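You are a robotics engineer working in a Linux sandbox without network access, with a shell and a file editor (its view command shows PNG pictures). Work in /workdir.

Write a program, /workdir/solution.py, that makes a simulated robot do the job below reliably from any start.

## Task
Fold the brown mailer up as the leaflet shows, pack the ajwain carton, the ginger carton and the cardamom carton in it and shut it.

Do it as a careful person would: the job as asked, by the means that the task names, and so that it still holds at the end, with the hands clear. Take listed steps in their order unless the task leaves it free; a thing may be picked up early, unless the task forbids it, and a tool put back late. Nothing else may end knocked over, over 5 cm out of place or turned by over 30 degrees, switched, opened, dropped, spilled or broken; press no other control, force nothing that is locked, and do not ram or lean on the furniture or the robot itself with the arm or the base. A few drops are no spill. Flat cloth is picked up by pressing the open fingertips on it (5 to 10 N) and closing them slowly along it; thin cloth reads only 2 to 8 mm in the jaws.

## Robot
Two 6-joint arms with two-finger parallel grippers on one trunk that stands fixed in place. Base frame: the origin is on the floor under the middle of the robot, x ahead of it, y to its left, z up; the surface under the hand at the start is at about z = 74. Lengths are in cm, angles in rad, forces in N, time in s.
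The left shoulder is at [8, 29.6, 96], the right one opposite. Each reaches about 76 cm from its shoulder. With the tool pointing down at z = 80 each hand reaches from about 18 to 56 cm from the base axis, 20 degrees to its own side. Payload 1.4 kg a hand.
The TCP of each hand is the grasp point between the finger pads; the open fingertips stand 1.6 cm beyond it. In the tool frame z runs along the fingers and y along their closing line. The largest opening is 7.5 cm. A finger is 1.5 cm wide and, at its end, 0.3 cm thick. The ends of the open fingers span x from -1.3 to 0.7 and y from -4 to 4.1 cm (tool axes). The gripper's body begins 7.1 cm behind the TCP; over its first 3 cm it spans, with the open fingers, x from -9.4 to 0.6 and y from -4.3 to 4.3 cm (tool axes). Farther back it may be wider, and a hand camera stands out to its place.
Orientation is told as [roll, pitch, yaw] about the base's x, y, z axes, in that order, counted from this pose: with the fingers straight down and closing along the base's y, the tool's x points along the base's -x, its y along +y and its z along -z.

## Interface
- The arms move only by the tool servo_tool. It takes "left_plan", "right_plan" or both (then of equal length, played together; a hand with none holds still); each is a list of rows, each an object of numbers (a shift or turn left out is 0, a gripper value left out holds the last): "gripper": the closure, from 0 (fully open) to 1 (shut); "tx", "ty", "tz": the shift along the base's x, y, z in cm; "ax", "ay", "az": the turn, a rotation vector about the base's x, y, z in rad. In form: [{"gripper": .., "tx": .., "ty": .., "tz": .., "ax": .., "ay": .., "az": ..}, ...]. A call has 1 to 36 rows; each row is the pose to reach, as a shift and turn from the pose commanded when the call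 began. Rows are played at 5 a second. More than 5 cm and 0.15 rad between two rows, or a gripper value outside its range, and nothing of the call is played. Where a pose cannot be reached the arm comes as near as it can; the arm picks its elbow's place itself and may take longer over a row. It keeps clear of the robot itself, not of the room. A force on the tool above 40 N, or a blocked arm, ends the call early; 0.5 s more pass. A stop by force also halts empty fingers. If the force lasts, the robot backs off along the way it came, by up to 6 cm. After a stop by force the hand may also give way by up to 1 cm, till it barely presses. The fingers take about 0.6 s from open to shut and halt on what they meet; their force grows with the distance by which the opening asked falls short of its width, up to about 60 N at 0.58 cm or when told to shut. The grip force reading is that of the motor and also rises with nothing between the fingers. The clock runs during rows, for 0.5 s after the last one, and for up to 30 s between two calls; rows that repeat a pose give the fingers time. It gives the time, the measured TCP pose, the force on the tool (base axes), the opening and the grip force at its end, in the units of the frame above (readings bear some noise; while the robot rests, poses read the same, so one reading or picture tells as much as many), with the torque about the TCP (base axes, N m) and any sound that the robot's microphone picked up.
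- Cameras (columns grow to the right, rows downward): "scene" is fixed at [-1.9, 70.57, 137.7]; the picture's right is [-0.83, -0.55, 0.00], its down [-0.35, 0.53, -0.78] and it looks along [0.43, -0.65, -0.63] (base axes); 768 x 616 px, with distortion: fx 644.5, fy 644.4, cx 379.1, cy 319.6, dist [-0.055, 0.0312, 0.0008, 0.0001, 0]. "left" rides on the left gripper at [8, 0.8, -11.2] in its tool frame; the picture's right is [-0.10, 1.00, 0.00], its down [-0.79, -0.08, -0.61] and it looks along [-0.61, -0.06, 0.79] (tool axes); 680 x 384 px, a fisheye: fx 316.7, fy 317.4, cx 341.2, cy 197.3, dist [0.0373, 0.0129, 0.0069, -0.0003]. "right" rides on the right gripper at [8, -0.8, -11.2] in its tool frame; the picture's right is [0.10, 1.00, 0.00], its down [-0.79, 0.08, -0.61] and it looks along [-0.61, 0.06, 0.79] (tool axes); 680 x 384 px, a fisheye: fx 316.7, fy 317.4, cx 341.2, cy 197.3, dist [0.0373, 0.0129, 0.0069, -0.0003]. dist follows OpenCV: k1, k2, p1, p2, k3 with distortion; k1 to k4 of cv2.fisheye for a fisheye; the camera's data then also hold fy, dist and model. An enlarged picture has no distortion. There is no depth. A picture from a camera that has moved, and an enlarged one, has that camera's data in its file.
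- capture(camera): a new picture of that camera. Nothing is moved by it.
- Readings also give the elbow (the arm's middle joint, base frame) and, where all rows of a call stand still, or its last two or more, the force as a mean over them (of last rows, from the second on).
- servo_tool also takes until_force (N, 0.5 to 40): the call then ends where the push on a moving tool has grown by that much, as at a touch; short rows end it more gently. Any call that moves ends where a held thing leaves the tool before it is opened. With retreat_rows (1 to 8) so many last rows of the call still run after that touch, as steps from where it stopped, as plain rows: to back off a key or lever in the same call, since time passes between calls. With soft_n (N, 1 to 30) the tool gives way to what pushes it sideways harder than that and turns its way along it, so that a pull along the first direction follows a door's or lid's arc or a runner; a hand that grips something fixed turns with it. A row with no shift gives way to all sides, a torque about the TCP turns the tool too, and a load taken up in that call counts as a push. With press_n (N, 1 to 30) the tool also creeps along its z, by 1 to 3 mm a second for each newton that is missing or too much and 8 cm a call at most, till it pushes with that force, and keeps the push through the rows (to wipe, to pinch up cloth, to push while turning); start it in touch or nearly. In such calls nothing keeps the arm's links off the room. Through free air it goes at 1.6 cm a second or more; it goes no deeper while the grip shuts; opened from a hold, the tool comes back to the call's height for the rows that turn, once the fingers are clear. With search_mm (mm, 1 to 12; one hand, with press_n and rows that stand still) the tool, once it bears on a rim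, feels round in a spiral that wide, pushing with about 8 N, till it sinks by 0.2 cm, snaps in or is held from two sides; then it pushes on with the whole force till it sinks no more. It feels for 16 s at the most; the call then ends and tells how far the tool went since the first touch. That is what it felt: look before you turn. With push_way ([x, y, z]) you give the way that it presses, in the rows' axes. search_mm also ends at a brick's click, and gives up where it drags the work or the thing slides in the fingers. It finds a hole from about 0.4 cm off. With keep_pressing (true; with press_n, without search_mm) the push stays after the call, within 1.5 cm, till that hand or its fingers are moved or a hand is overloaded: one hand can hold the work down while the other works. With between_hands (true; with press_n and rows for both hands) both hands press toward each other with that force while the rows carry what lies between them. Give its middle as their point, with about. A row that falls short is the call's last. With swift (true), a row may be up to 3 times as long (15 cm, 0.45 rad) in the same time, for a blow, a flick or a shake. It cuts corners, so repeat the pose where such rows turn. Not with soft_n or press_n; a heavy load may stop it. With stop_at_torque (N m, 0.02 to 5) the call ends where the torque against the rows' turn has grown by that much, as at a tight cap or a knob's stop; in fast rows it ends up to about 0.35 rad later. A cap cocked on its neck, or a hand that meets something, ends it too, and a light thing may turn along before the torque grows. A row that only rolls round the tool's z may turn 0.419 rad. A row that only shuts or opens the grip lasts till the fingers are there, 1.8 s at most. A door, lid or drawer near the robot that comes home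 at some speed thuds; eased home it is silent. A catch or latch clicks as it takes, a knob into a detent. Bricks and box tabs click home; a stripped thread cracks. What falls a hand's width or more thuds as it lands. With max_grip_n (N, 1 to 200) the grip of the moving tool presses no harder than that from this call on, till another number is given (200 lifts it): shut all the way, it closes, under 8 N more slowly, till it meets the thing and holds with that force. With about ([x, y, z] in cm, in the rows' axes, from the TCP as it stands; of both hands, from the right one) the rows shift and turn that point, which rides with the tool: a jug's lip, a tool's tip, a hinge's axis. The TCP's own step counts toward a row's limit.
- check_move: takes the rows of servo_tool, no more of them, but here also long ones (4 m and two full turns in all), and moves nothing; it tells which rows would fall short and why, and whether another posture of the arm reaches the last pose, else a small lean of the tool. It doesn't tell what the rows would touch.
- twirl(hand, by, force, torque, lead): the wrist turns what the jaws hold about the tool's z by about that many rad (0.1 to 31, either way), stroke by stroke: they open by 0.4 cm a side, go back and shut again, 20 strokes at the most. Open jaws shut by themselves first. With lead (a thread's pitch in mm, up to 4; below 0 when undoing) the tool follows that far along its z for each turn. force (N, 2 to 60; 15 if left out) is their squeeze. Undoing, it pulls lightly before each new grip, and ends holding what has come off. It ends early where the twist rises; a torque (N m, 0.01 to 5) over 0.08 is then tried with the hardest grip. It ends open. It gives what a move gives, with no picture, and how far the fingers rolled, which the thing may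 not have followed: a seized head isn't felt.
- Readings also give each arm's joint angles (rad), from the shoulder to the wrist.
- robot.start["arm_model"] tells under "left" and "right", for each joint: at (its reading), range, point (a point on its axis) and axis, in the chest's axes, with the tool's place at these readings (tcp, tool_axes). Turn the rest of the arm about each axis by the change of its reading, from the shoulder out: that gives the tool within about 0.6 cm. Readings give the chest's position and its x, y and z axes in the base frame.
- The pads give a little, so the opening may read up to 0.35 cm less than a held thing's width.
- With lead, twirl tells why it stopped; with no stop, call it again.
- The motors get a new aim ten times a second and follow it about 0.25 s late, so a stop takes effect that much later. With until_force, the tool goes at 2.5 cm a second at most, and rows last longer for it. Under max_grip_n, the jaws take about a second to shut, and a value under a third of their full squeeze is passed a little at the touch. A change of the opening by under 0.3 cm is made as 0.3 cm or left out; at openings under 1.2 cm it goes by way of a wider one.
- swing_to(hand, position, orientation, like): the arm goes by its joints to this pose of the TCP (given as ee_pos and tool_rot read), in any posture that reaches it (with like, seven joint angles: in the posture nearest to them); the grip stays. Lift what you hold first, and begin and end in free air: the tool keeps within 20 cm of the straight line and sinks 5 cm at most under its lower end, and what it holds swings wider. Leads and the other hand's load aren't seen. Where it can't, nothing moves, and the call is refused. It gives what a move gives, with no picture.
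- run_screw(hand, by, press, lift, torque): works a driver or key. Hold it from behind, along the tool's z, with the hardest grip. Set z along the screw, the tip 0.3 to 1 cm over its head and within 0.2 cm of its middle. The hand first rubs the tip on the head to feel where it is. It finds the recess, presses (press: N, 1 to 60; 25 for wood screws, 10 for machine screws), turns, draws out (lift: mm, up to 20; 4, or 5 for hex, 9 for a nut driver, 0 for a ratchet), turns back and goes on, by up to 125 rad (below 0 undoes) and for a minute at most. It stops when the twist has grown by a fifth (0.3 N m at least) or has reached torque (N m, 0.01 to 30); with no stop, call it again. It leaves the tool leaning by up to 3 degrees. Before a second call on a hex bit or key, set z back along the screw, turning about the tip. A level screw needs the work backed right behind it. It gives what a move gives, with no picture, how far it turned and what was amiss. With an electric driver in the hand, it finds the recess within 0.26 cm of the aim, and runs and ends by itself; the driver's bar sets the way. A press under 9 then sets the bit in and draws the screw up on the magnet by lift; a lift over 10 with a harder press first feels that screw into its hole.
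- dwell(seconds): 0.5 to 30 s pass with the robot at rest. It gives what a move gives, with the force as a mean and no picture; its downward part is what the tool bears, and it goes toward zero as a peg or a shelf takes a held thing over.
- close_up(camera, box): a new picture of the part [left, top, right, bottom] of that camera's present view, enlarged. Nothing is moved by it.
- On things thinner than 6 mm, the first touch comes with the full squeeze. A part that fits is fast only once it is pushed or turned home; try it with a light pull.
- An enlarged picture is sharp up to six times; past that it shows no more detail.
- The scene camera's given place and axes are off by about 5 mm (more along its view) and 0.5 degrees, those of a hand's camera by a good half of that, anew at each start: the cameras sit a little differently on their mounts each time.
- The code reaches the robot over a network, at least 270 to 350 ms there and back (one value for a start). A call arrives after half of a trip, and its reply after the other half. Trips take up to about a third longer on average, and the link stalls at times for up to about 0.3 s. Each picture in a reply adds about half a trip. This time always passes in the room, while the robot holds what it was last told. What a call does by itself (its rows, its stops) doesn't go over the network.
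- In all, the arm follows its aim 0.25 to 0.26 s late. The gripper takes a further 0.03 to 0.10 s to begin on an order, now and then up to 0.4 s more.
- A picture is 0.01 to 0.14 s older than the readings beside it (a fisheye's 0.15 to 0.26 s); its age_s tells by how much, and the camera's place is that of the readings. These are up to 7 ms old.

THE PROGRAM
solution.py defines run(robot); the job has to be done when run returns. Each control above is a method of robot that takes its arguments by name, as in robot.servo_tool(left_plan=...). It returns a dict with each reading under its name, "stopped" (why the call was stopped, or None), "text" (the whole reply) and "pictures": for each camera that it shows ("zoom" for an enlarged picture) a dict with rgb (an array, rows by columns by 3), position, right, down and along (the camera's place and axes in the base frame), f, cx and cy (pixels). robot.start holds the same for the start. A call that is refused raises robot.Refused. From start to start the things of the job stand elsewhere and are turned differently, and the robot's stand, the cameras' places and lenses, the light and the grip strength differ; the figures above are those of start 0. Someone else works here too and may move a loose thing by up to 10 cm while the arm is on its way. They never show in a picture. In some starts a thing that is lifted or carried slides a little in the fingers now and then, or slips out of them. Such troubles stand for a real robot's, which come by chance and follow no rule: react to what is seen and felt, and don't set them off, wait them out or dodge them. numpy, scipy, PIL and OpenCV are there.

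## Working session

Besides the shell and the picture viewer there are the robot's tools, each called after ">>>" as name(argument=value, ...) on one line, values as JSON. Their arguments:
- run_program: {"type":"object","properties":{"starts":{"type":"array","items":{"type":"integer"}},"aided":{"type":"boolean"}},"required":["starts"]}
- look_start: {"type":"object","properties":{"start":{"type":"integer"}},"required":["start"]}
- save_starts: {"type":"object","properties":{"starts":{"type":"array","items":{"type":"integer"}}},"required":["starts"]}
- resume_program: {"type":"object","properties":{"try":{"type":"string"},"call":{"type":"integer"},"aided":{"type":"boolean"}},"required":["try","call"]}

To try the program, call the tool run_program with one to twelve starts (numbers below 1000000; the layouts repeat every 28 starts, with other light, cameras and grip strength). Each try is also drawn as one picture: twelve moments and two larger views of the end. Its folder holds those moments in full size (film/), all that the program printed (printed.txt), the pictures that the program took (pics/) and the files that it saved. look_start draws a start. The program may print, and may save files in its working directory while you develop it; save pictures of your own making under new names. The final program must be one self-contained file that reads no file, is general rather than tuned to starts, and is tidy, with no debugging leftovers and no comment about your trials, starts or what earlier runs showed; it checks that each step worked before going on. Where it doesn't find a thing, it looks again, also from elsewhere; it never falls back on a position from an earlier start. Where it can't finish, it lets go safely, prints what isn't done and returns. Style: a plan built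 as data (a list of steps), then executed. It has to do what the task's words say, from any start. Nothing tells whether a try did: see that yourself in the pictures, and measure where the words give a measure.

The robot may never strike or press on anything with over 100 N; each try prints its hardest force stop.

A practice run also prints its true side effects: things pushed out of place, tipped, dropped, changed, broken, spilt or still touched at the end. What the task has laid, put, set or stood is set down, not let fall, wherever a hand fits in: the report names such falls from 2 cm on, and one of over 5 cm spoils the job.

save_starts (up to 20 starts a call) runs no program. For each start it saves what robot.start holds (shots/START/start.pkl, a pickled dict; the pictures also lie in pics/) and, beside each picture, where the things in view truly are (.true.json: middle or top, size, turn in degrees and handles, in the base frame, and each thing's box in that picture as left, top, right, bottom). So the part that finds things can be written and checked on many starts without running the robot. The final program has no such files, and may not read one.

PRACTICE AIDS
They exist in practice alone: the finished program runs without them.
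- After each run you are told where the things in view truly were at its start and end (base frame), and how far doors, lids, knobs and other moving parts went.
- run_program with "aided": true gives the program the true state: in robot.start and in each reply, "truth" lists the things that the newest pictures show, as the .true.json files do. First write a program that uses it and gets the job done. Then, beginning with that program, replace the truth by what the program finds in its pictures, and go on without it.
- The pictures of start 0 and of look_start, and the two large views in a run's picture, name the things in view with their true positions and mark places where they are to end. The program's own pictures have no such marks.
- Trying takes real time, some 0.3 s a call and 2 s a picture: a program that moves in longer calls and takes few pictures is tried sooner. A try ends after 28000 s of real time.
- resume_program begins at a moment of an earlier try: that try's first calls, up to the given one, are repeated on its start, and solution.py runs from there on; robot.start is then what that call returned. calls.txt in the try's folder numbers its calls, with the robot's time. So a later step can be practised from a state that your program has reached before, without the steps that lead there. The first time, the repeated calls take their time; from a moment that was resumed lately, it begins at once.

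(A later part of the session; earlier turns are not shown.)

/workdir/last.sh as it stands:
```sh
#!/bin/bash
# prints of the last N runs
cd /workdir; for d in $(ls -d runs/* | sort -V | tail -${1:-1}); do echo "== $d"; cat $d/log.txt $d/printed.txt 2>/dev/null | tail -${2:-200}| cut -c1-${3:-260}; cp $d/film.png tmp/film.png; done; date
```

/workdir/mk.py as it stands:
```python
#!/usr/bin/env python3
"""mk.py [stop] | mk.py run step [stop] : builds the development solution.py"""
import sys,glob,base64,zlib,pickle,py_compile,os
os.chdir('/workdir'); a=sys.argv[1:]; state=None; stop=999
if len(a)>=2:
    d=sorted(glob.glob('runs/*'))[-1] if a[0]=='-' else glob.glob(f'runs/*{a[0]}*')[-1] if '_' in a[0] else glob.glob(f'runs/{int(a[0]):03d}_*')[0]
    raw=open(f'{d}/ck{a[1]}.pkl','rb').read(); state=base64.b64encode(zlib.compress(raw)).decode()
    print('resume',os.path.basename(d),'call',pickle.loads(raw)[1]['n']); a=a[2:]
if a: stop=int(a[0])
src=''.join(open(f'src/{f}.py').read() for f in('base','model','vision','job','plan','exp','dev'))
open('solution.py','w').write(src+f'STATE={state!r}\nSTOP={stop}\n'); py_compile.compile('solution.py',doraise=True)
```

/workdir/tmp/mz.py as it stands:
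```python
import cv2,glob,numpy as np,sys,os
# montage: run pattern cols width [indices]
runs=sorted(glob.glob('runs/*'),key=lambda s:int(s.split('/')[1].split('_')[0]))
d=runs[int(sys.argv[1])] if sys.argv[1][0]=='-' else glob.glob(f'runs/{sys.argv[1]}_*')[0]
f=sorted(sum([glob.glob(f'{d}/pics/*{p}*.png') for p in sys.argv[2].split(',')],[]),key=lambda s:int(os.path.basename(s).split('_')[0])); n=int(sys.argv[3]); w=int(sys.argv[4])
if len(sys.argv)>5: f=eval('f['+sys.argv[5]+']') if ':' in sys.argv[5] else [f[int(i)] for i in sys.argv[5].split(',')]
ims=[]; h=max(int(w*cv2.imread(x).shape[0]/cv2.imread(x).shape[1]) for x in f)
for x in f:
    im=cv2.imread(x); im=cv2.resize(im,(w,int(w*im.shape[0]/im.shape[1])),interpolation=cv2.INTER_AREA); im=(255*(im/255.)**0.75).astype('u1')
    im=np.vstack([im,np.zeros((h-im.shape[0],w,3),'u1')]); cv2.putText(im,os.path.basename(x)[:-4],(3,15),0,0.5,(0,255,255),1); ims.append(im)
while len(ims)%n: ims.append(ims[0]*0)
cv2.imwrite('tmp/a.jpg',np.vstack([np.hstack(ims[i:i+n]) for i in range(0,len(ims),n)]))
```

>>> resume_program(try="049_start23", call=137, aided=true)

```text
start 23: the program ran to its end; ended at 407 s after 23 calls; force stops 0; side effects: mailer right front ear is still touched; picture: runs/057_start23/film.png
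truly, at the start (base frame, cm): brown mailer middle [43.7, -6.1, 74.1], turned -81.0 degrees; ajwain carton middle [53.4, 18.2, 74.8], turned 136.0 degrees; brown mailer inside top [44.1, -6.0, 74.3], turned -81.0 degrees; ginger carton middle [44.7, 37.7, 74.8], turned 56.0 degrees; cardamom carton middle [42.5, -41.9, 74.8], turned -119.0 degrees; brown mailer left front ear middle [32.7, 4.3, 74.1], turned to -0.0 degrees (shut 90.0, open 0.0); brown mailer left inner wall middle [40.3, 15.1, 74.1], turned to 0.0 degrees (shut 90.0, open 0.0); brown mailer left wall top middle [40.9, 11.2, 74.1], turned to 0.0 degrees (shut 90.0, open 0.0); brown mailer left outer wall middle [41.6, 7.3, 74.1], turned to -0.0 degrees (shut 90.0, open 0.0); brown mailer front wall middle [34.6, -7.6, 74.1], turned to 0.0 degrees (shut 90.0, open 0.0); brown mailer right front ear middle [36.6, -19.4, 74.1], turned to -0.0 degrees (shut 90.0, open 0.0); brown mailer right outer wall middle [45.9, -19.4, 74.1], turned to -0.0 degrees (shut 90.0, open 0.0); brown mailer left back ear middle [50.8, 7.3, 74.1], turned to 0.0 degrees (shut 90.0, open 0.0); brown mailer right wall top middle [46.6, -23.3, 74.1], turned to 0.0 degrees (shut 90.0, open 0.0); brown mailer right inner wall middle [47.2, -27.2, 74.1], turned to 0.0 degrees (shut 90.0, open 0.0); brown mailer back wall middle [52.9, -4.6, 74.1], turned to -0.0 degrees (shut 90.0, open 0.0)
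truly, at the end (base frame, cm): brown mailer middle [40.7, -0.8, 74.1], turned -88.0 degrees; ajwain carton middle [49.2, 26.8, 74.8], turned 83.0 degrees; brown mailer inside top [41.1, -0.7, 74.3], turned -88.0 degrees; ginger carton middle [44.7, 37.7, 74.8], turned 56.0 degrees; cardamom carton middle [42.5, -41.9, 74.8], turned -119.0 degrees; brown mailer left wall top middle [40.3, 10.4, 81.7], turned to 24.0 degrees (shut 90.0, open 0.0); brown mailer left inner wall middle [40.4, 6.8, 81.2], turned to 88.7 degrees (shut 90.0, open 0.0); brown mailer right front ear middle [37.8, -9.5, 77.6], turned to 109.7 degrees (shut 90.0, open 0.0); brown mailer right back ear middle [45.8, -9.9, 78.4], turned to 93.7 degrees (shut 90.0, open 0.0); brown mailer left outer wall middle [40.3, 9.8, 77.8], turned to 79.1 degrees (shut 90.0, open 0.0); brown mailer left front ear middle [37.3, 8.6, 77.6], turned to 89.2 degrees (shut 90.0, open 0.0); brown mailer left back ear middle [45.1, 9.1, 78.4], turned to 84.9 degrees (shut 90.0, open 0.0); brown mailer right outer wall middle [41.2, -14.3, 74.2], turned to 0.1 degrees (shut 90.0, open 0.0); brown mailer front wall middle [35.1, -1.0, 77.8], turned to 91.8 degrees (shut 90.0, open 0.0); brown mailer back wall middle [47.8, -0.5, 77.5], turned to 66.1 degrees (shut 90.0, open 0.0); brown mailer left lid wing middle [51.1, 11.0, 85.8], turned to 0.1 degrees (shut 90.0, open 0.0)
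truly, parts that move: brown mailer left front ear turns from 90 (shut) to 0 (open) degrees: -0 at the start, -0 to 97.2 on the way, 89.2 at the end; brown mailer left inner wall turns from 90 (shut) to 0 (open) degrees: 0 at the start, 0 to 122.5 on the way, 88.7 at the end; brown mailer left wall top turns from 90 (shut) to 0 (open) degrees: 0 at the start, -0.7 to 37.6 on the way, 24 at the end; brown mailer left outer wall turns from 90 (shut) to 0 (open) degrees: -0 at the start, -0 to 92.4 on the way, 79.1 at the end; brown mailer front wall turns from 90 (shut) to 0 (open) degrees: 0 at the start, 0 to 91.8 on the way, 91.8 at the end; brown mailer right front ear turns from 90 (shut) to 0 (open) degrees: -0 at the start, -0 to 112 on the way, 109.7 at the end; brown mailer right outer wall turns from 90 (shut) to 0 (open) degrees: -0 at the start, -0 to 0.2 on the way, 0.1 at the end; brown mailer left back ear turns from 90 (shut) to 0 (open) degrees: 0 at the start, 0 to 95.3 on the way, 84.9 at the end
```

```bash
cd /workdir; ./last.sh 1 60
```

```text
== runs/057_start23
[10] roll_side ['left'] call 137 t=355
  under lt=1 li=16 |l -23.4,2.5,0.1 e0.6,-0.3,-0.2 P0,-1,1 |r 5.2,-0.8,0.6 e-0.1,-0.1,0.2 P0,-0,-23
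  up lo=87 lt=8 li=26 |l -7.6,2.9,13.8 e0.2,0.1,0.2 P0,-0,-1
  caged lo=92 lt=12 li=107 |l -4.4,3.2,5.7 e0.4,0.4,0.5 P-0,-0,-0
   lfe=94 lt=14 li=122 |l -6.1,3.6,4.8 e0.1,0.8,1.4 P3,4,-7 raw0,2,-8
   lfe=90 lbe=90 lo=90 lt=26 li=120 |l -7.1,3.7,4.5 e0.1,0.9,1.9 P4,7,-12 raw2,7,-13 w3.17
  out M0.2,0.5 y0 lt=32 li=116 |l -6.9,4.2,4.5 e0.3,1.4,1.9 P3,4,-8 raw3,4,-10 w3.07 |r 11.2,-0.8,10.8 e0.2,-0.1,-0.2 P-1,0,-0
  on ears M0.3,0.5 y0 F=70 lt=33 rfe=96 |l -6.9,4.2,4.5 e0.3,1.4,1.9 P3,4,-8 raw1,4,-9 w3.04 |r 8.2,0.1,7.7 e0.2,0.1,-0.2 P-0,0,-6
  drawn M0.3,1.1 y2 li=115 rfe=111 |r 7.4,-1.4,7.5 e-0.6,-1.4,1.2 P-1,3,-14
  squeezed lt=35 li=114 |l -8.2,4.5,4.5 e1.3,1.7,2.3 P-0,1,-4 w3.0
  pressed lt=36
  pressed lt=37 li=112 |l -8.2,4.5,3.9 e1.3,1.7,2.5 P1,3,-20 w3.07 |r 7.4,-1.3,7.5 e-0.6,-1.3,1.2 P-1,4,-14
  pressed |l -8.1,4.5,3.4 e1.4,1.7,2.2 P0,2,-25 w3.33 |r 7.3,-1.4,7.5 e-0.7,-1.4,1.2 P-1,3,-14
  look {'x': 40.3, 'y': -0.8, 'yaw': -87.7}
  end M0.0,0.0 y0 F=92 lbe=85 lo=79 lt=24 li=89 rfe=110 |l -10.0,0.6,9.9 e0.2,0.2,-0.3 P-0,-1,1 |r 7.1,-0.1,6.2 e-0.2,-0.2,-0.1 P1,-0,-10
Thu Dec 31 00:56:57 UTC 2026
```

```bash
cd /workdir; ls runs/057_start23/pics runs/057_start23/film; python3 tmp/mz.py -1 left,right,zoom 2 700
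```

```text
runs/057_start23/film:
00_353s.png
01_353s.png
02_375s.png
03_375s.png
04_375s.png
05_375s.png
06_395s.png
07_395s.png
08_395s.png
09_395s.png
10_407s.png
11_407s.png

runs/057_start23/pics:
199_right.json
199_right.png
205_left.json
205_left.png
209_zoom.json
209_zoom.png
```

View /workdir/tmp/a.jpg

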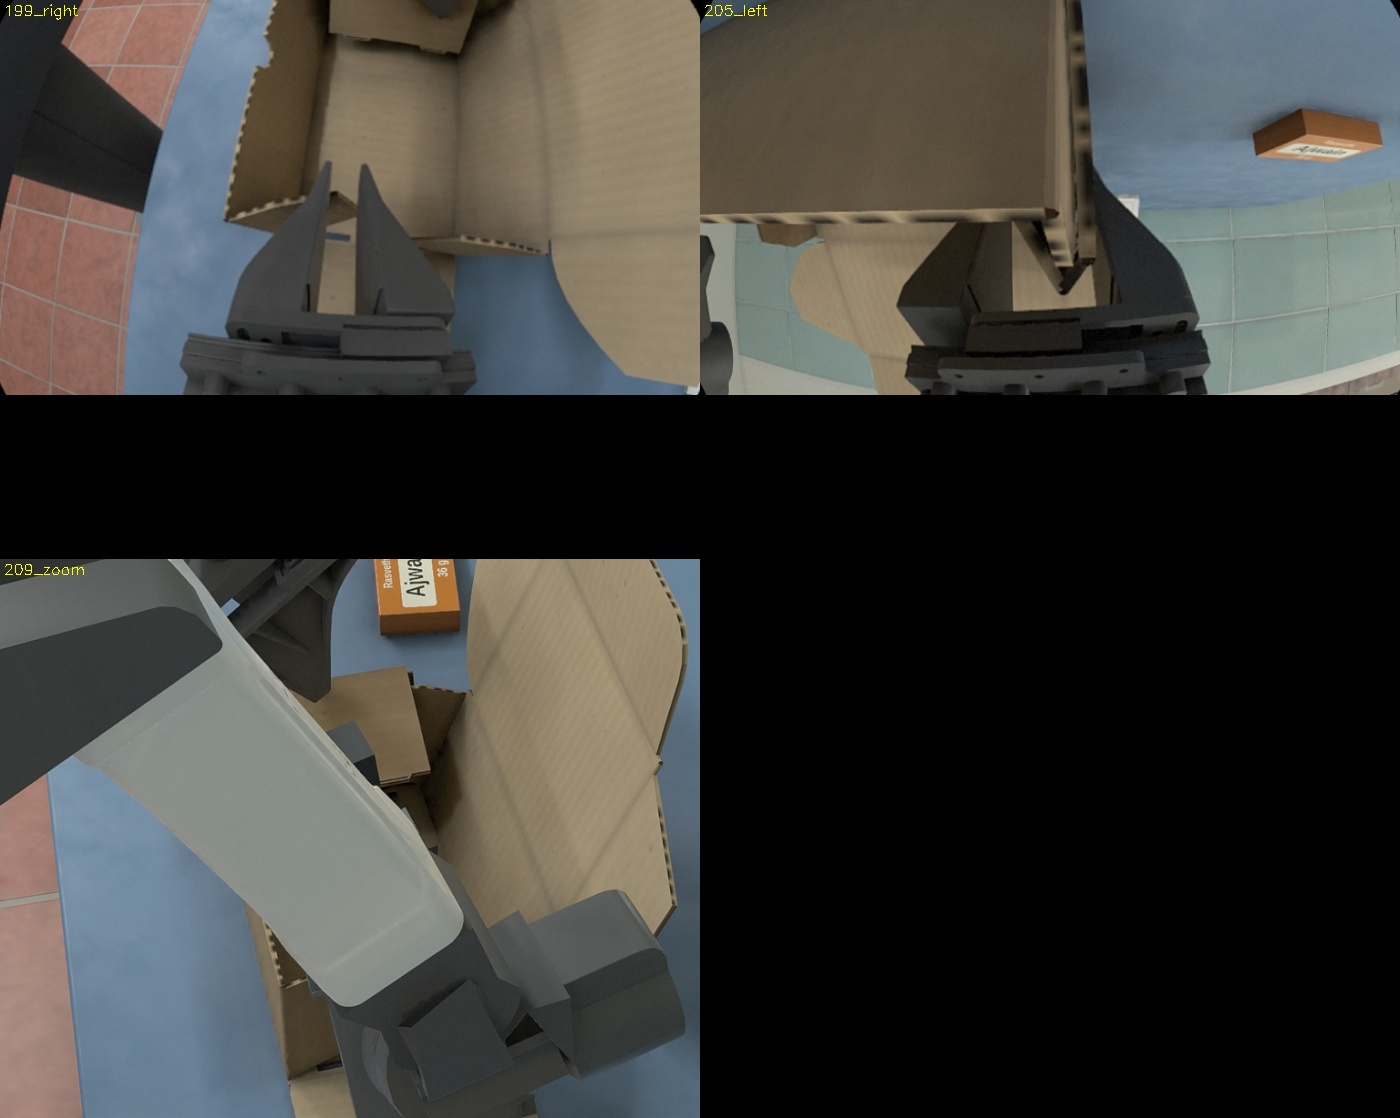

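```bash
cd /workdir; ./mk.py 6; cat runs/051_start23/log.txt | cut -c1-200 | head -30; cat runs/050_start23/log.txt | cut -c1-200 | head -40
```

```text
[4] raise_back  call 54 t=110
  under |l -2.1,29.6,0.3 e-0.1,0.1,0 P0,-3,-2 |r 1.7,-0.8,0.5 e-0.3,0.0,0.1 P-0,-0,-23
  over M0.0,-0.1 y0 B=146 Lid=-18 Tk=16 lbe=-23 rbe=-23 |l -2.2,0.8,3.8 e-0.2,0.5,0.6 P2,-11,-18 |r 1.8,-0.9,0.5 e-0.2,-0.1,0.1 P-0,0,-24
  short 6.7 B=151 Lid=-25 lbe=-42 rbe=-42 |l -2.2,0.5,3.4 e-0.2,0.1,0.2 P1,-11,-20
  short 2.0 B=159 Lid=-35 lbe=-70 rbe=-70 rw=-4 |l -2.2,0.2,2.7 e-0.2,-0.2,-0.5 P-1,-8,-18
  short -5.2
  end B=94 Lid=-17 Tk=12 lbe=-40 rbe=-40 rw=-1 |l -3.0,17.6,7.7 e0.0,0,-0.4 P-0,1,1 |r 1.9,-0.8,4.6 e-0.1,0.1,0.2 P0,1,-2
[5] raise_front  call 66 t=154
  holds B=81 lbe=-39 |l 3.1,2.4,0.4 e0.1,-0.1,0.0 P-0,0,-22 |r -3.1,-15.6,8.1 e-0.1,0.1,0 P-0,-3,2
  under F=14 |r -2.8,-11.7,0.2 e0.2,0.2,-0.1 P0,2,-0
  over F=150 lfe=-36 rfe=-36 |r -3.0,-0.5,3.5 e0.0,-0.2,0.3 P0,12,-18
  short 2.7 F=159 lfe=-70 rfe=-70 |r -2.9,-0.1,2.7 e0.1,0.2,-0.5 P-0,3,-12
  short -5.5
  short -4.9 F=158 lfe=-69 rfe=-69 |r -2.9,-0.2,2.8 e0.1,0.1,-0.4 P-1,1,-8
  look {'x': 41.0, 'y': -6.7, 'yaw': -23.7}
  end M0.0,0.0 y0 F=94 lfe=-38 rfe=-38 |l 2.9,2.8,10.0 e0,0.1,-0.4 P-0,0,1 |r -4.0,-17.7,8.2 e0.1,-0.2,0.0 P1,4,-2
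[6] turn_to_face  call 80 t=201
  gripped |l -4.9,-5.8,4.9 e0.1,-0.2,-0.1 P0,-0,-0 w1.78 |r 5.3,-29.6,22.0 e-0.1,0.0,0 P-0,-0,-0
  turned M-3.4,6.0 y-66 F=89 |l -10.6,8.1,4.9 e0.2,0.0,-0.1 P-0,0,1 w0.26
  look {'x': 40.3, 'y': 0.2, 'yaw': -89.7}
  end M0.0,0.0 y0 |l -4.9,-5.8,9.9 e-0.1,0.1,-0.1 P0,0,-1
[7] fold_ears ['right'] call 86 t=215
   F=94 rfe=4 |l -5.9,-0.2,0.4 e0.1,0.1,0 P-0,-0,-22 |r 13.9,-5.7,2.1 e0.1,0.5,0 P-1,1,-0
   F=92 rfe=79 |r 11.1,-1.4,2.3 e-0.1,0.1,0.2 P-2,1,-0
   F=86 rfe=156 |r 6.0,-3.6,1.9 e-0.1,-0.5,-0.2 P-1,-0,-0
  front rfe=91 |r 19.1,-0.1,4.6 e0.1,-0.1,-0.4 P-0,-0,0
  look {'x': 40.3, 'y': 0.2, 'yaw': -89.7}
   M0.0,-0.1 y0 B=88 rbe=8 |r 13.7,5.9,1.7 e-0.1,-0.6,-0.4 P0,-1,1
   rbe=80 |r 11.0,1.6,2.0 e-0.2,-0.3,-0.1 P-1,-0,-0
   B=81 rbe=152 rw=-3 |r 6.2,3.6,2.2 e0.2,0.2,0.1 P-2,2,-1
[10] roll_side ['left'] call 137 t=355
  under lt=1 li=16 |l -23.4,-1.3,0.1 e0.5,-0.3,-0.2 P0,-0,1
   lo=14 lt=6 li=24 |l -22.3,-1.0,6.1 e0.0,0,-0.1 P1,1,0
   lo=49 lt=8 li=26 |l -16.5,-0.9,12.3 e-0.1,0.1,0.1 P2,1,-1
   lo=86 |l -7.8,-1.1,13.6 e0.0,-0.1,0.0 P2,0,-1
   lo=92 lt=12 li=110 |l -4.5,-1.0,5.0 e0.5,0.0,0.2 P-0,1,-1
   lfe=90 lbe=90 lo=90 lt=20 li=122 |l -6.3,-0.8,4.1 e0.2,0.2,0.8 P1,2,-5
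   lt=30 li=120 |l -7.6,-0.7,4.1 e0.4,0.3,1.6 P1,2,-8 raw0,-0,-11 w2.87
  squeezed lt=36 li=115 |l -8.8,-0.6,4.1 e0.7,0.4,1.7 P1,3,-9 raw-2,1,-12 w2.81
  look {'x': 40.6, 'y': -0.1, 'yaw': -89.7}
  end lfe=88 lo=62 lt=18 li=77 |l -9.6,-2.9,10.3 e-0.1,0.1,-0.1 P0,0,-0
```

>>> run_program(starts=[10,5,2,17], aided=true)

```text
start 10: the program ran to its end; ended at 217 s after 86 calls; force stops 0; side effects: none; picture: runs/058_start10/film.png
truly, at the start (base frame, cm): brown mailer middle [39.7, -3.9, 74.1], turned -90.0 degrees; ajwain carton middle [54.0, 22.6, 74.8], turned 70.0 degrees; brown mailer inside top [40.1, -3.9, 74.3], turned -90.0 degrees; ginger carton middle [53.2, 43.0, 74.8], turned -74.0 degrees; cardamom carton middle [31.2, -36.4, 74.8], turned -90.0 degrees; brown mailer right front ear middle [30.6, -15.9, 74.1], turned to -0.0 degrees (shut 90.0, open 0.0); brown mailer front wall middle [30.4, -3.9, 74.1], turned to -0.0 degrees (shut 90.0, open 0.0); brown mailer right outer wall middle [39.8, -17.4, 74.1], turned to -0.0 degrees (shut 90.0, open 0.0); brown mailer right wall top middle [39.8, -21.4, 74.1], turned to 0.0 degrees (shut 90.0, open 0.0); brown mailer left front ear middle [30.4, 8.1, 74.1], turned to -0.0 degrees (shut 90.0, open 0.0); brown mailer right inner wall middle [39.8, -25.3, 74.1], turned to 0.0 degrees (shut 90.0, open 0.0); brown mailer left inner wall middle [39.6, 17.5, 74.1], turned to 0.0 degrees (shut 90.0, open 0.0); brown mailer left wall top middle [39.6, 13.6, 74.1], turned to 0.0 degrees (shut 90.0, open 0.0); brown mailer right back ear middle [48.9, -15.8, 74.1], turned to 0.0 degrees (shut 90.0, open 0.0); brown mailer back wall middle [49.0, -3.8, 74.1], turned to -0.0 degrees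 (shut 90.0, open 0.0); brown mailer left outer wall middle [39.6, 9.6, 74.1], turned to -0.0 degrees (shut 90.0, open 0.0)
truly, at the end (base frame, cm): brown mailer middle [40.7, -6.4, 74.1], turned -26.0 degrees; ajwain carton middle [49.8, 25.5, 74.8], turned -1.0 degrees; brown mailer inside top [40.8, -6.1, 74.3], turned -26.0 degrees; ginger carton middle [53.2, 43.0, 74.8], turned -74.0 degrees; cardamom carton middle [31.2, -36.4, 74.8], turned -90.0 degrees; brown mailer lid middle [44.6, 1.8, 86.3], turned to -15.8 degrees (shut 90.0, open 0.0); brown mailer back wall middle [43.4, -0.8, 77.8], turned to 80.9 degrees (shut 90.0, open 0.0); brown mailer right lid wing middle [54.9, -3.1, 86.3], turned to -1.3 degrees (shut 90.0, open 0.0); brown mailer right back ear middle [54.4, -4.4, 77.4], turned to -38.4 degrees (shut 90.0, open 0.0); brown mailer tuck flap middle [45.9, 4.6, 94.5], turned to 12.1 degrees (shut 90.0, open 0.0); brown mailer front wall middle [36.6, -14.8, 74.2], turned to 0.1 degrees (shut 90.0, open 0.0); brown mailer left lid wing middle [34.3, 6.7, 86.3], turned to 0.1 degrees (shut 90.0, open 0.0); brown mailer right outer wall middle [52.8, -12.3, 74.2], turned to 0.0 degrees (shut 90.0, open 0.0); brown mailer left front ear middle [25.9, -9.5, 74.2], turned to 0.0 degrees (shut 90.0, open 0.0); brown mailer left back ear middle [33.7, 5.5, 77.4], turned to -37.3 degrees (shut 90.0, open 0.0); brown mailer right front ear middle [47.5, -19.9, 74.2], turned to 0.0 degrees (shut 90.0, open 0.0)
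truly, parts that move: brown mailer right front ear turns from 90 (shut) to 0 (open) degrees: -0 at the start, -0 to -0 on the way, 0 at the end; brown mailer front wall turns from 90 (shut) to 0 (open) degrees: -0 at the start, -0 to 0.1 on the way, 0.1 at the end; brown mailer right outer wall turns from 90 (shut) to 0 (open) degrees: -0 at the start, -0 to 0.1 on the way, 0 at the end; brown mailer right wall top turns from 90 (shut) to 0 (open) degrees: 0 at the start, 0 to 0.2 on the way, 0.2 at the end; brown mailer left front ear turns from 90 (shut) to 0 (open) degrees: -0 at the start, -0 to -0 on the way, 0 at the end; brown mailer right inner wall turns from 90 (shut) to 0 (open) degrees: 0 at the start, 0 to 0.1 on the way, 0.1 at the end; brown mailer left inner wall turns from 90 (shut) to 0 (open) degrees: 0 at the start, 0 to 0 on the way, 0 at the end; brown mailer left wall top turns from 90 (shut) to 0 (open) degrees: 0 at the start, 0 to 0 on the way, -0 at the end

start 5: the program ran to its end; ended at 181 s after 76 calls; force stops 0; side effects: mailer is still touched; mailer lid is still touched; picture: runs/058_start5/film.png
truly, at the start (base frame, cm): brown mailer middle [40.6, 1.7, 74.1], turned -111.0 degrees; ajwain carton middle [35.4, 27.9, 74.8], turned 58.0 degrees; brown mailer inside top [41.0, 1.6, 74.3], turned -111.0 degrees; ginger carton middle [48.4, 36.1, 74.8], turned 94.0 degrees; cardamom carton middle [43.6, -29.1, 74.8], turned -123.0 degrees; brown mailer left front ear middle [36.5, 16.2, 74.1], turned to -0.0 degrees (shut 90.0, open 0.0); brown mailer left wall top middle [47.0, 18.0, 74.1], turned to 0.0 degrees (shut 90.0, open 0.0); brown mailer left outer wall middle [45.5, 14.3, 74.1], turned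 to -0.0 degrees (shut 90.0, open 0.0); brown mailer left inner wall middle [48.4, 21.6, 74.1], turned to 0.0 degrees (shut 90.0, open 0.0); brown mailer front wall middle [32.0, 5.1, 74.1], turned to -0.0 degrees (shut 90.0, open 0.0); brown mailer left back ear middle [53.5, 9.6, 74.1], turned to 0.0 degrees (shut 90.0, open 0.0); brown mailer right inner wall middle [32.8, -18.2, 74.1], turned to 0.0 degrees (shut 90.0, open 0.0); brown mailer right front ear middle [27.7, -6.2, 74.1], turned to -0.0 degrees (shut 90.0, open 0.0); brown mailer back wall middle [49.3, -1.7, 74.1], turned to -0.0 degrees (shut 90.0, open 0.0); brown mailer right wall top middle [34.3, -14.6, 74.1], turned to 0.0 degrees (shut 90.0, open 0.0); brown mailer right outer wall middle [35.7, -10.9, 74.1], turned to -0.0 degrees (shut 90.0, open 0.0)
truly, at the end (base frame, cm): brown mailer middle [40.6, 7.0, 74.1], turned -156.0 degrees; ajwain carton middle [35.4, 27.9, 74.8], turned 58.0 degrees; brown mailer inside top [40.8, 6.6, 74.3], turned -156.0 degrees; ginger carton middle [48.4, 36.1, 74.8], turned 94.0 degrees; cardamom carton middle [43.6, -29.1, 74.8], turned -123.0 degrees; brown mailer back wall middle [43.2, 1.3, 77.8], turned to 81.5 degrees (shut 90.0, open 0.0); brown mailer left back ear middle [54.2, 4.5, 77.4], turned to -42.6 degrees (shut 90.0, open 0.0); brown mailer front wall middle [36.8, 15.4, 74.9], turned to 11.7 degrees (shut 90.0, open 0.0); brown mailer left outer wall middle [52.9, 12.5, 74.2], turned to 0.1 degrees (shut 90.0, open 0.0); brown mailer lid middle [44.5, -1.5, 86.2], turned to -19.2 degrees (shut 90.0, open 0.0); brown mailer right front ear middle [25.9, 10.3, 74.9], turned to 0.0 degrees (shut 90.0, open 0.0); brown mailer left lid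 wing middle [54.9, 3.2, 86.2], turned to -1.3 degrees (shut 90.0, open 0.0); brown mailer left front ear middle [47.8, 20.2, 74.9], turned to 0.0 degrees (shut 90.0, open 0.0); brown mailer left wall top middle [56.6, 14.2, 74.2], turned to 0.0 degrees (shut 90.0, open 0.0); brown mailer right back ear middle [33.5, -4.9, 77.4], turned to -42.6 degrees (shut 90.0, open 0.0); brown mailer right outer wall middle [28.3, 1.4, 74.2], turned to 0.2 degrees (shut 90.0, open 0.0)
truly, parts that move: brown mailer left front ear turns from 90 (shut) to 0 (open) degrees: -0 at the start, -0 to -0 on the way, 0 at the end; brown mailer left wall top turns from 90 (shut) to 0 (open) degrees: 0 at the start, 0 to 0 on the way, 0 at the end; brown mailer left outer wall turns from 90 (shut) to 0 (open) degrees: -0 at the start, -0 to 0.1 on the way, 0.1 at the end; brown mailer left inner wall turns from 90 (shut) to 0 (open) degrees: 0 at the start, 0 to 0 on the way, 0 at the end; brown mailer front wall turns from 90 (shut) to 0 (open) degrees: -0 at the start, -0 to 35.7 on the way, 11.7 at the end; brown mailer left back ear turns from 90 (shut) to 0 (open) degrees: 0 at the start, -74.8 to 0.1 on the way, -42.6 at the end; brown mailer right inner wall turns from 90 (shut) to 0 (open) degrees: 0 at the start, 0 to 0 on the way, 0 at the end; brown mailer right front ear turns from 90 (shut) to 0 (open) degrees: -0 at the start, -0 to -0 on the way, 0 at the end

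start 2: the program ran to its end; ended at 209 s after 78 calls; force stops 0; side effects: none; picture: runs/058_start2/film.png
truly, at the start (base frame, cm): brown mailer middle [45.2, 12.0, 74.1], turned -80.0 degrees; ajwain carton middle [50.9, 43.2, 74.8], turned -30.0 degrees; brown mailer inside top [45.6, 12.1, 74.3], turned -80.0 degrees; ginger carton middle [64.2, 38.0, 74.8], turned 135.0 degrees; cardamom carton middle [55.7, -37.6, 74.8], turned -46.0 degrees; brown mailer right front ear middle [38.4, -1.4, 74.1], turned to -0.0 degrees (shut 90.0, open 0.0); brown mailer front wall middle [36.1, 10.4, 74.1], turned to -0.0 degrees (shut 90.0, open 0.0); brown mailer right outer wall middle [47.7, -1.3, 74.1], turned to -0.0 degrees (shut 90.0, open 0.0); brown mailer right wall top middle [48.4, -5.2, 74.1], turned to 0.0 degrees (shut 90.0, open 0.0); brown mailer right inner wall middle [49.1, -9.0, 74.1], turned to 0.0 degrees (shut 90.0, open 0.0); brown mailer left front ear middle [34.1, 22.2, 74.1], turned to -0.0 degrees (shut 90.0, open 0.0); brown mailer left inner wall middle [41.4, 33.1, 74.1], turned to 0.0 degrees (shut 90.0, open 0.0); brown mailer right back ear middle [56.4, 1.9, 74.1], turned to 0.0 degrees (shut 90.0, open 0.0); brown mailer left outer wall middle [42.8, 25.3, 74.1], turned to -0.0 degrees (shut 90.0, open 0.0); brown mailer back wall middle [54.4, 13.7, 74.1], turned to -0.0 degrees (shut 90.0, open 0.0); brown mailer left wall top middle [42.1, 29.2, 74.1], turned to 0.0 degrees (shut 90.0, open 0.0)
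truly, at the end (base frame, cm): brown mailer middle [40.3, -7.0, 74.1], turned -20.0 degrees; ajwain carton middle [50.9, 43.2, 74.8], turned -30.0 degrees; brown mailer inside top [40.4, -6.6, 74.3], turned -20.0 degrees; ginger carton middle [64.2, 38.0, 74.8], turned 135.0 degrees; cardamom carton middle [55.7, -37.6, 74.8], turned -46.0 degrees; brown mailer lid middle [43.5, 1.7, 86.3], turned to -16.4 degrees (shut 90.0, open 0.0); brown mailer back wall middle [42.5, -1.1, 77.8], turned to 80.4 degrees (shut 90.0, open 0.0); brown mailer right lid wing middle [54.2, -2.2, 86.2], turned to -1.3 degrees (shut 90.0, open 0.0); brown mailer front wall middle [38.4, -12.1, 77.8], turned to 92.8 degrees (shut 90.0, open 0.0); brown mailer right back ear middle [53.8, -3.8, 77.4], turned to -36.3 degrees (shut 90.0, open 0.0); brown mailer tuck flap middle [44.7, 4.7, 94.4], turned to 12.0 degrees (shut 90.0, open 0.0); brown mailer left front ear middle [27.0, -9.4, 77.7], turned to -34.2 degrees (shut 90.0, open 0.0); brown mailer right front ear middle [48.7, -17.5, 77.7], turned to -34.2 degrees (shut 90.0, open 0.0); brown mailer left lid wing middle [32.8, 5.7, 86.2], turned to 0.1 degrees (shut 90.0, open 0.0); brown mailer right outer wall middle [52.9, -11.7, 74.1], turned to -0.0 degrees (shut 90.0, open 0.0); brown mailer left back ear middle [32.3, 4.4, 77.3], turned to -40.1 degrees (shut 90.0, open 0.0)
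truly, parts that move: brown mailer right front ear turns from 90 (shut) to 0 (open) degrees: -0 at the start, -62.4 to -0 on the way, -34.2 at the end; brown mailer front wall turns from 90 (shut) to 0 (open) degrees: -0 at the start, -0 to 156.2 on the way, 92.8 at the end; brown mailer right outer wall turns from 90 (shut) to 0 (open) degrees: -0 at the start, -0 to 0.1 on the way, -0 at the end; brown mailer right wall top turns from 90 (shut) to 0 (open) degrees: 0 at the start, 0 to 0.1 on the way, 0.1 at the end; brown mailer right inner wall turns from 90 (shut) to 0 (open) degrees: 0 at the start, 0 to 0.1 on the way, 0.1 at the end; brown mailer left front ear turns from 90 (shut) to 0 (open) degrees: -0 at the start, -62.4 to -0 on the way, -34.2 at the end; brown mailer left inner wall turns from 90 (shut) to 0 (open) degrees: 0 at the start, 0 to 0 on the way, 0 at the end; brown mailer right back ear turns from 90 (shut) to 0 (open) degrees: 0 at the start, -70.7 to 0 on the way, -36.3 at the end

start 17: the program ran to its end; ended at 216 s after 83 calls; force stops 0; side effects: none; picture: runs/058_start17/film.png
truly, at the start (base frame, cm): brown mailer middle [42.5, -2.1, 74.1], turned -95.0 degrees; ajwain carton middle [39.5, 36.0, 74.8], turned -95.0 degrees; brown mailer inside top [42.9, -2.1, 74.3], turned -95.0 degrees; ginger carton middle [57.6, 39.5, 74.8], turned 38.0 degrees; cardamom carton middle [51.5, -37.9, 74.8], turned -41.0 degrees; brown mailer left front ear middle [34.4, 10.7, 74.1], turned to -0.0 degrees (shut 90.0, open 0.0); brown mailer left wall top middle [44.0, 15.3, 74.1], turned to 0.0 degrees (shut 90.0, open 0.0); brown mailer left inner wall middle [44.4, 19.2, 74.1], turned to 0.0 degrees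 (shut 90.0, open 0.0); brown mailer left outer wall middle [43.7, 11.4, 74.1], turned to -0.0 degrees (shut 90.0, open 0.0); brown mailer front wall middle [33.3, -1.3, 74.1], turned to -0.0 degrees (shut 90.0, open 0.0); brown mailer left back ear middle [52.7, 9.1, 74.1], turned to 0.0 degrees (shut 90.0, open 0.0); brown mailer right inner wall middle [40.7, -23.4, 74.1], turned to 0.0 degrees (shut 90.0, open 0.0); brown mailer back wall middle [51.8, -2.9, 74.1], turned to -0.0 degrees (shut 90.0, open 0.0); brown mailer left lid wing middle [61.8, 7.7, 74.1], turned to 0.0 degrees (shut 90.0, open 0.0); brown mailer right wall top middle [41.0, -19.5, 74.1], turned to 0.0 degrees (shut 90.0, open 0.0); brown mailer right front ear middle [32.4, -13.3, 74.1], turned to -0.0 degrees (shut 90.0, open 0.0)
truly, at the end (base frame, cm): brown mailer middle [41.3, 6.9, 74.1], turned -158.0 degrees; ajwain carton middle [39.5, 36.0, 74.8], turned -95.0 degrees; brown mailer inside top [41.5, 6.5, 74.3], turned -158.0 degrees; ginger carton middle [57.6, 39.5, 74.8], turned 38.0 degrees; cardamom carton middle [51.5, -37.9, 74.8], turned -41.0 degrees; brown mailer lid middle [44.8, -1.6, 86.3], turned to -17.6 degrees (shut 90.0, open 0.0); brown mailer back wall middle [43.7, 1.1, 77.8], turned to 81.4 degrees (shut 90.0, open 0.0); brown mailer left lid wing middle [55.4, 2.6, 86.2], turned to -1.3 degrees (shut 90.0, open 0.0); brown mailer front wall middle [39.3, 11.8, 77.8], turned to 94.7 degrees (shut 90.0, open 0.0); brown mailer left back ear middle [54.8, 3.9, 77.4], turned to -41.5 degrees (shut 90.0, open 0.0); brown mailer tuck flap middle [46.0, -4.6, 94.4], turned to 12.3 degrees (shut 90.0, open 0.0); brown mailer right front ear middle [28.1, 9.0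, 77.8], turned to -39.1 degrees (shut 90.0, open 0.0); brown mailer right lid wing middle [34.2, -5.9, 86.3], turned to 0.1 degrees (shut 90.0, open 0.0); brown mailer left front ear middle [49.4, 17.6, 77.8], turned to -39.1 degrees (shut 90.0, open 0.0); brown mailer left outer wall middle [53.9, 11.9, 74.2], turned to 0.0 degrees (shut 90.0, open 0.0); brown mailer right back ear middle [33.7, -4.6, 77.4], turned to -41.5 degrees (shut 90.0, open 0.0)
truly, parts that move: brown mailer left front ear turns from 90 (shut) to 0 (open) degrees: -0 at the start, -69.5 to -0 on the way, -39.1 at the end; brown mailer left wall top turns from 90 (shut) to 0 (open) degrees: 0 at the start, 0 to 0.1 on the way, 0.1 at the end; brown mailer left inner wall turns from 90 (shut) to 0 (open) degrees: 0 at the start, 0 to 0 on the way, 0 at the end; brown mailer left outer wall turns from 90 (shut) to 0 (open) degrees: -0 at the start, -0 to 0.1 on the way, 0 at the end; brown mailer front wall turns from 90 (shut) to 0 (open) degrees: -0 at the start, -0 to 158.5 on the way, 94.7 at the end; brown mailer left back ear turns from 90 (shut) to 0 (open) degrees: 0 at the start, -73.1 to 0.1 on the way, -41.5 at the end; brown mailer right inner wall turns from 90 (shut) to 0 (open) degrees: 0 at the start, 0 to 0 on the way, 0 at the end; brown mailer back wall turns from 90 (shut) to 0 (open) degrees: -0 at the start, -0 to 159.6 on the way, 81.4 at the end
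```

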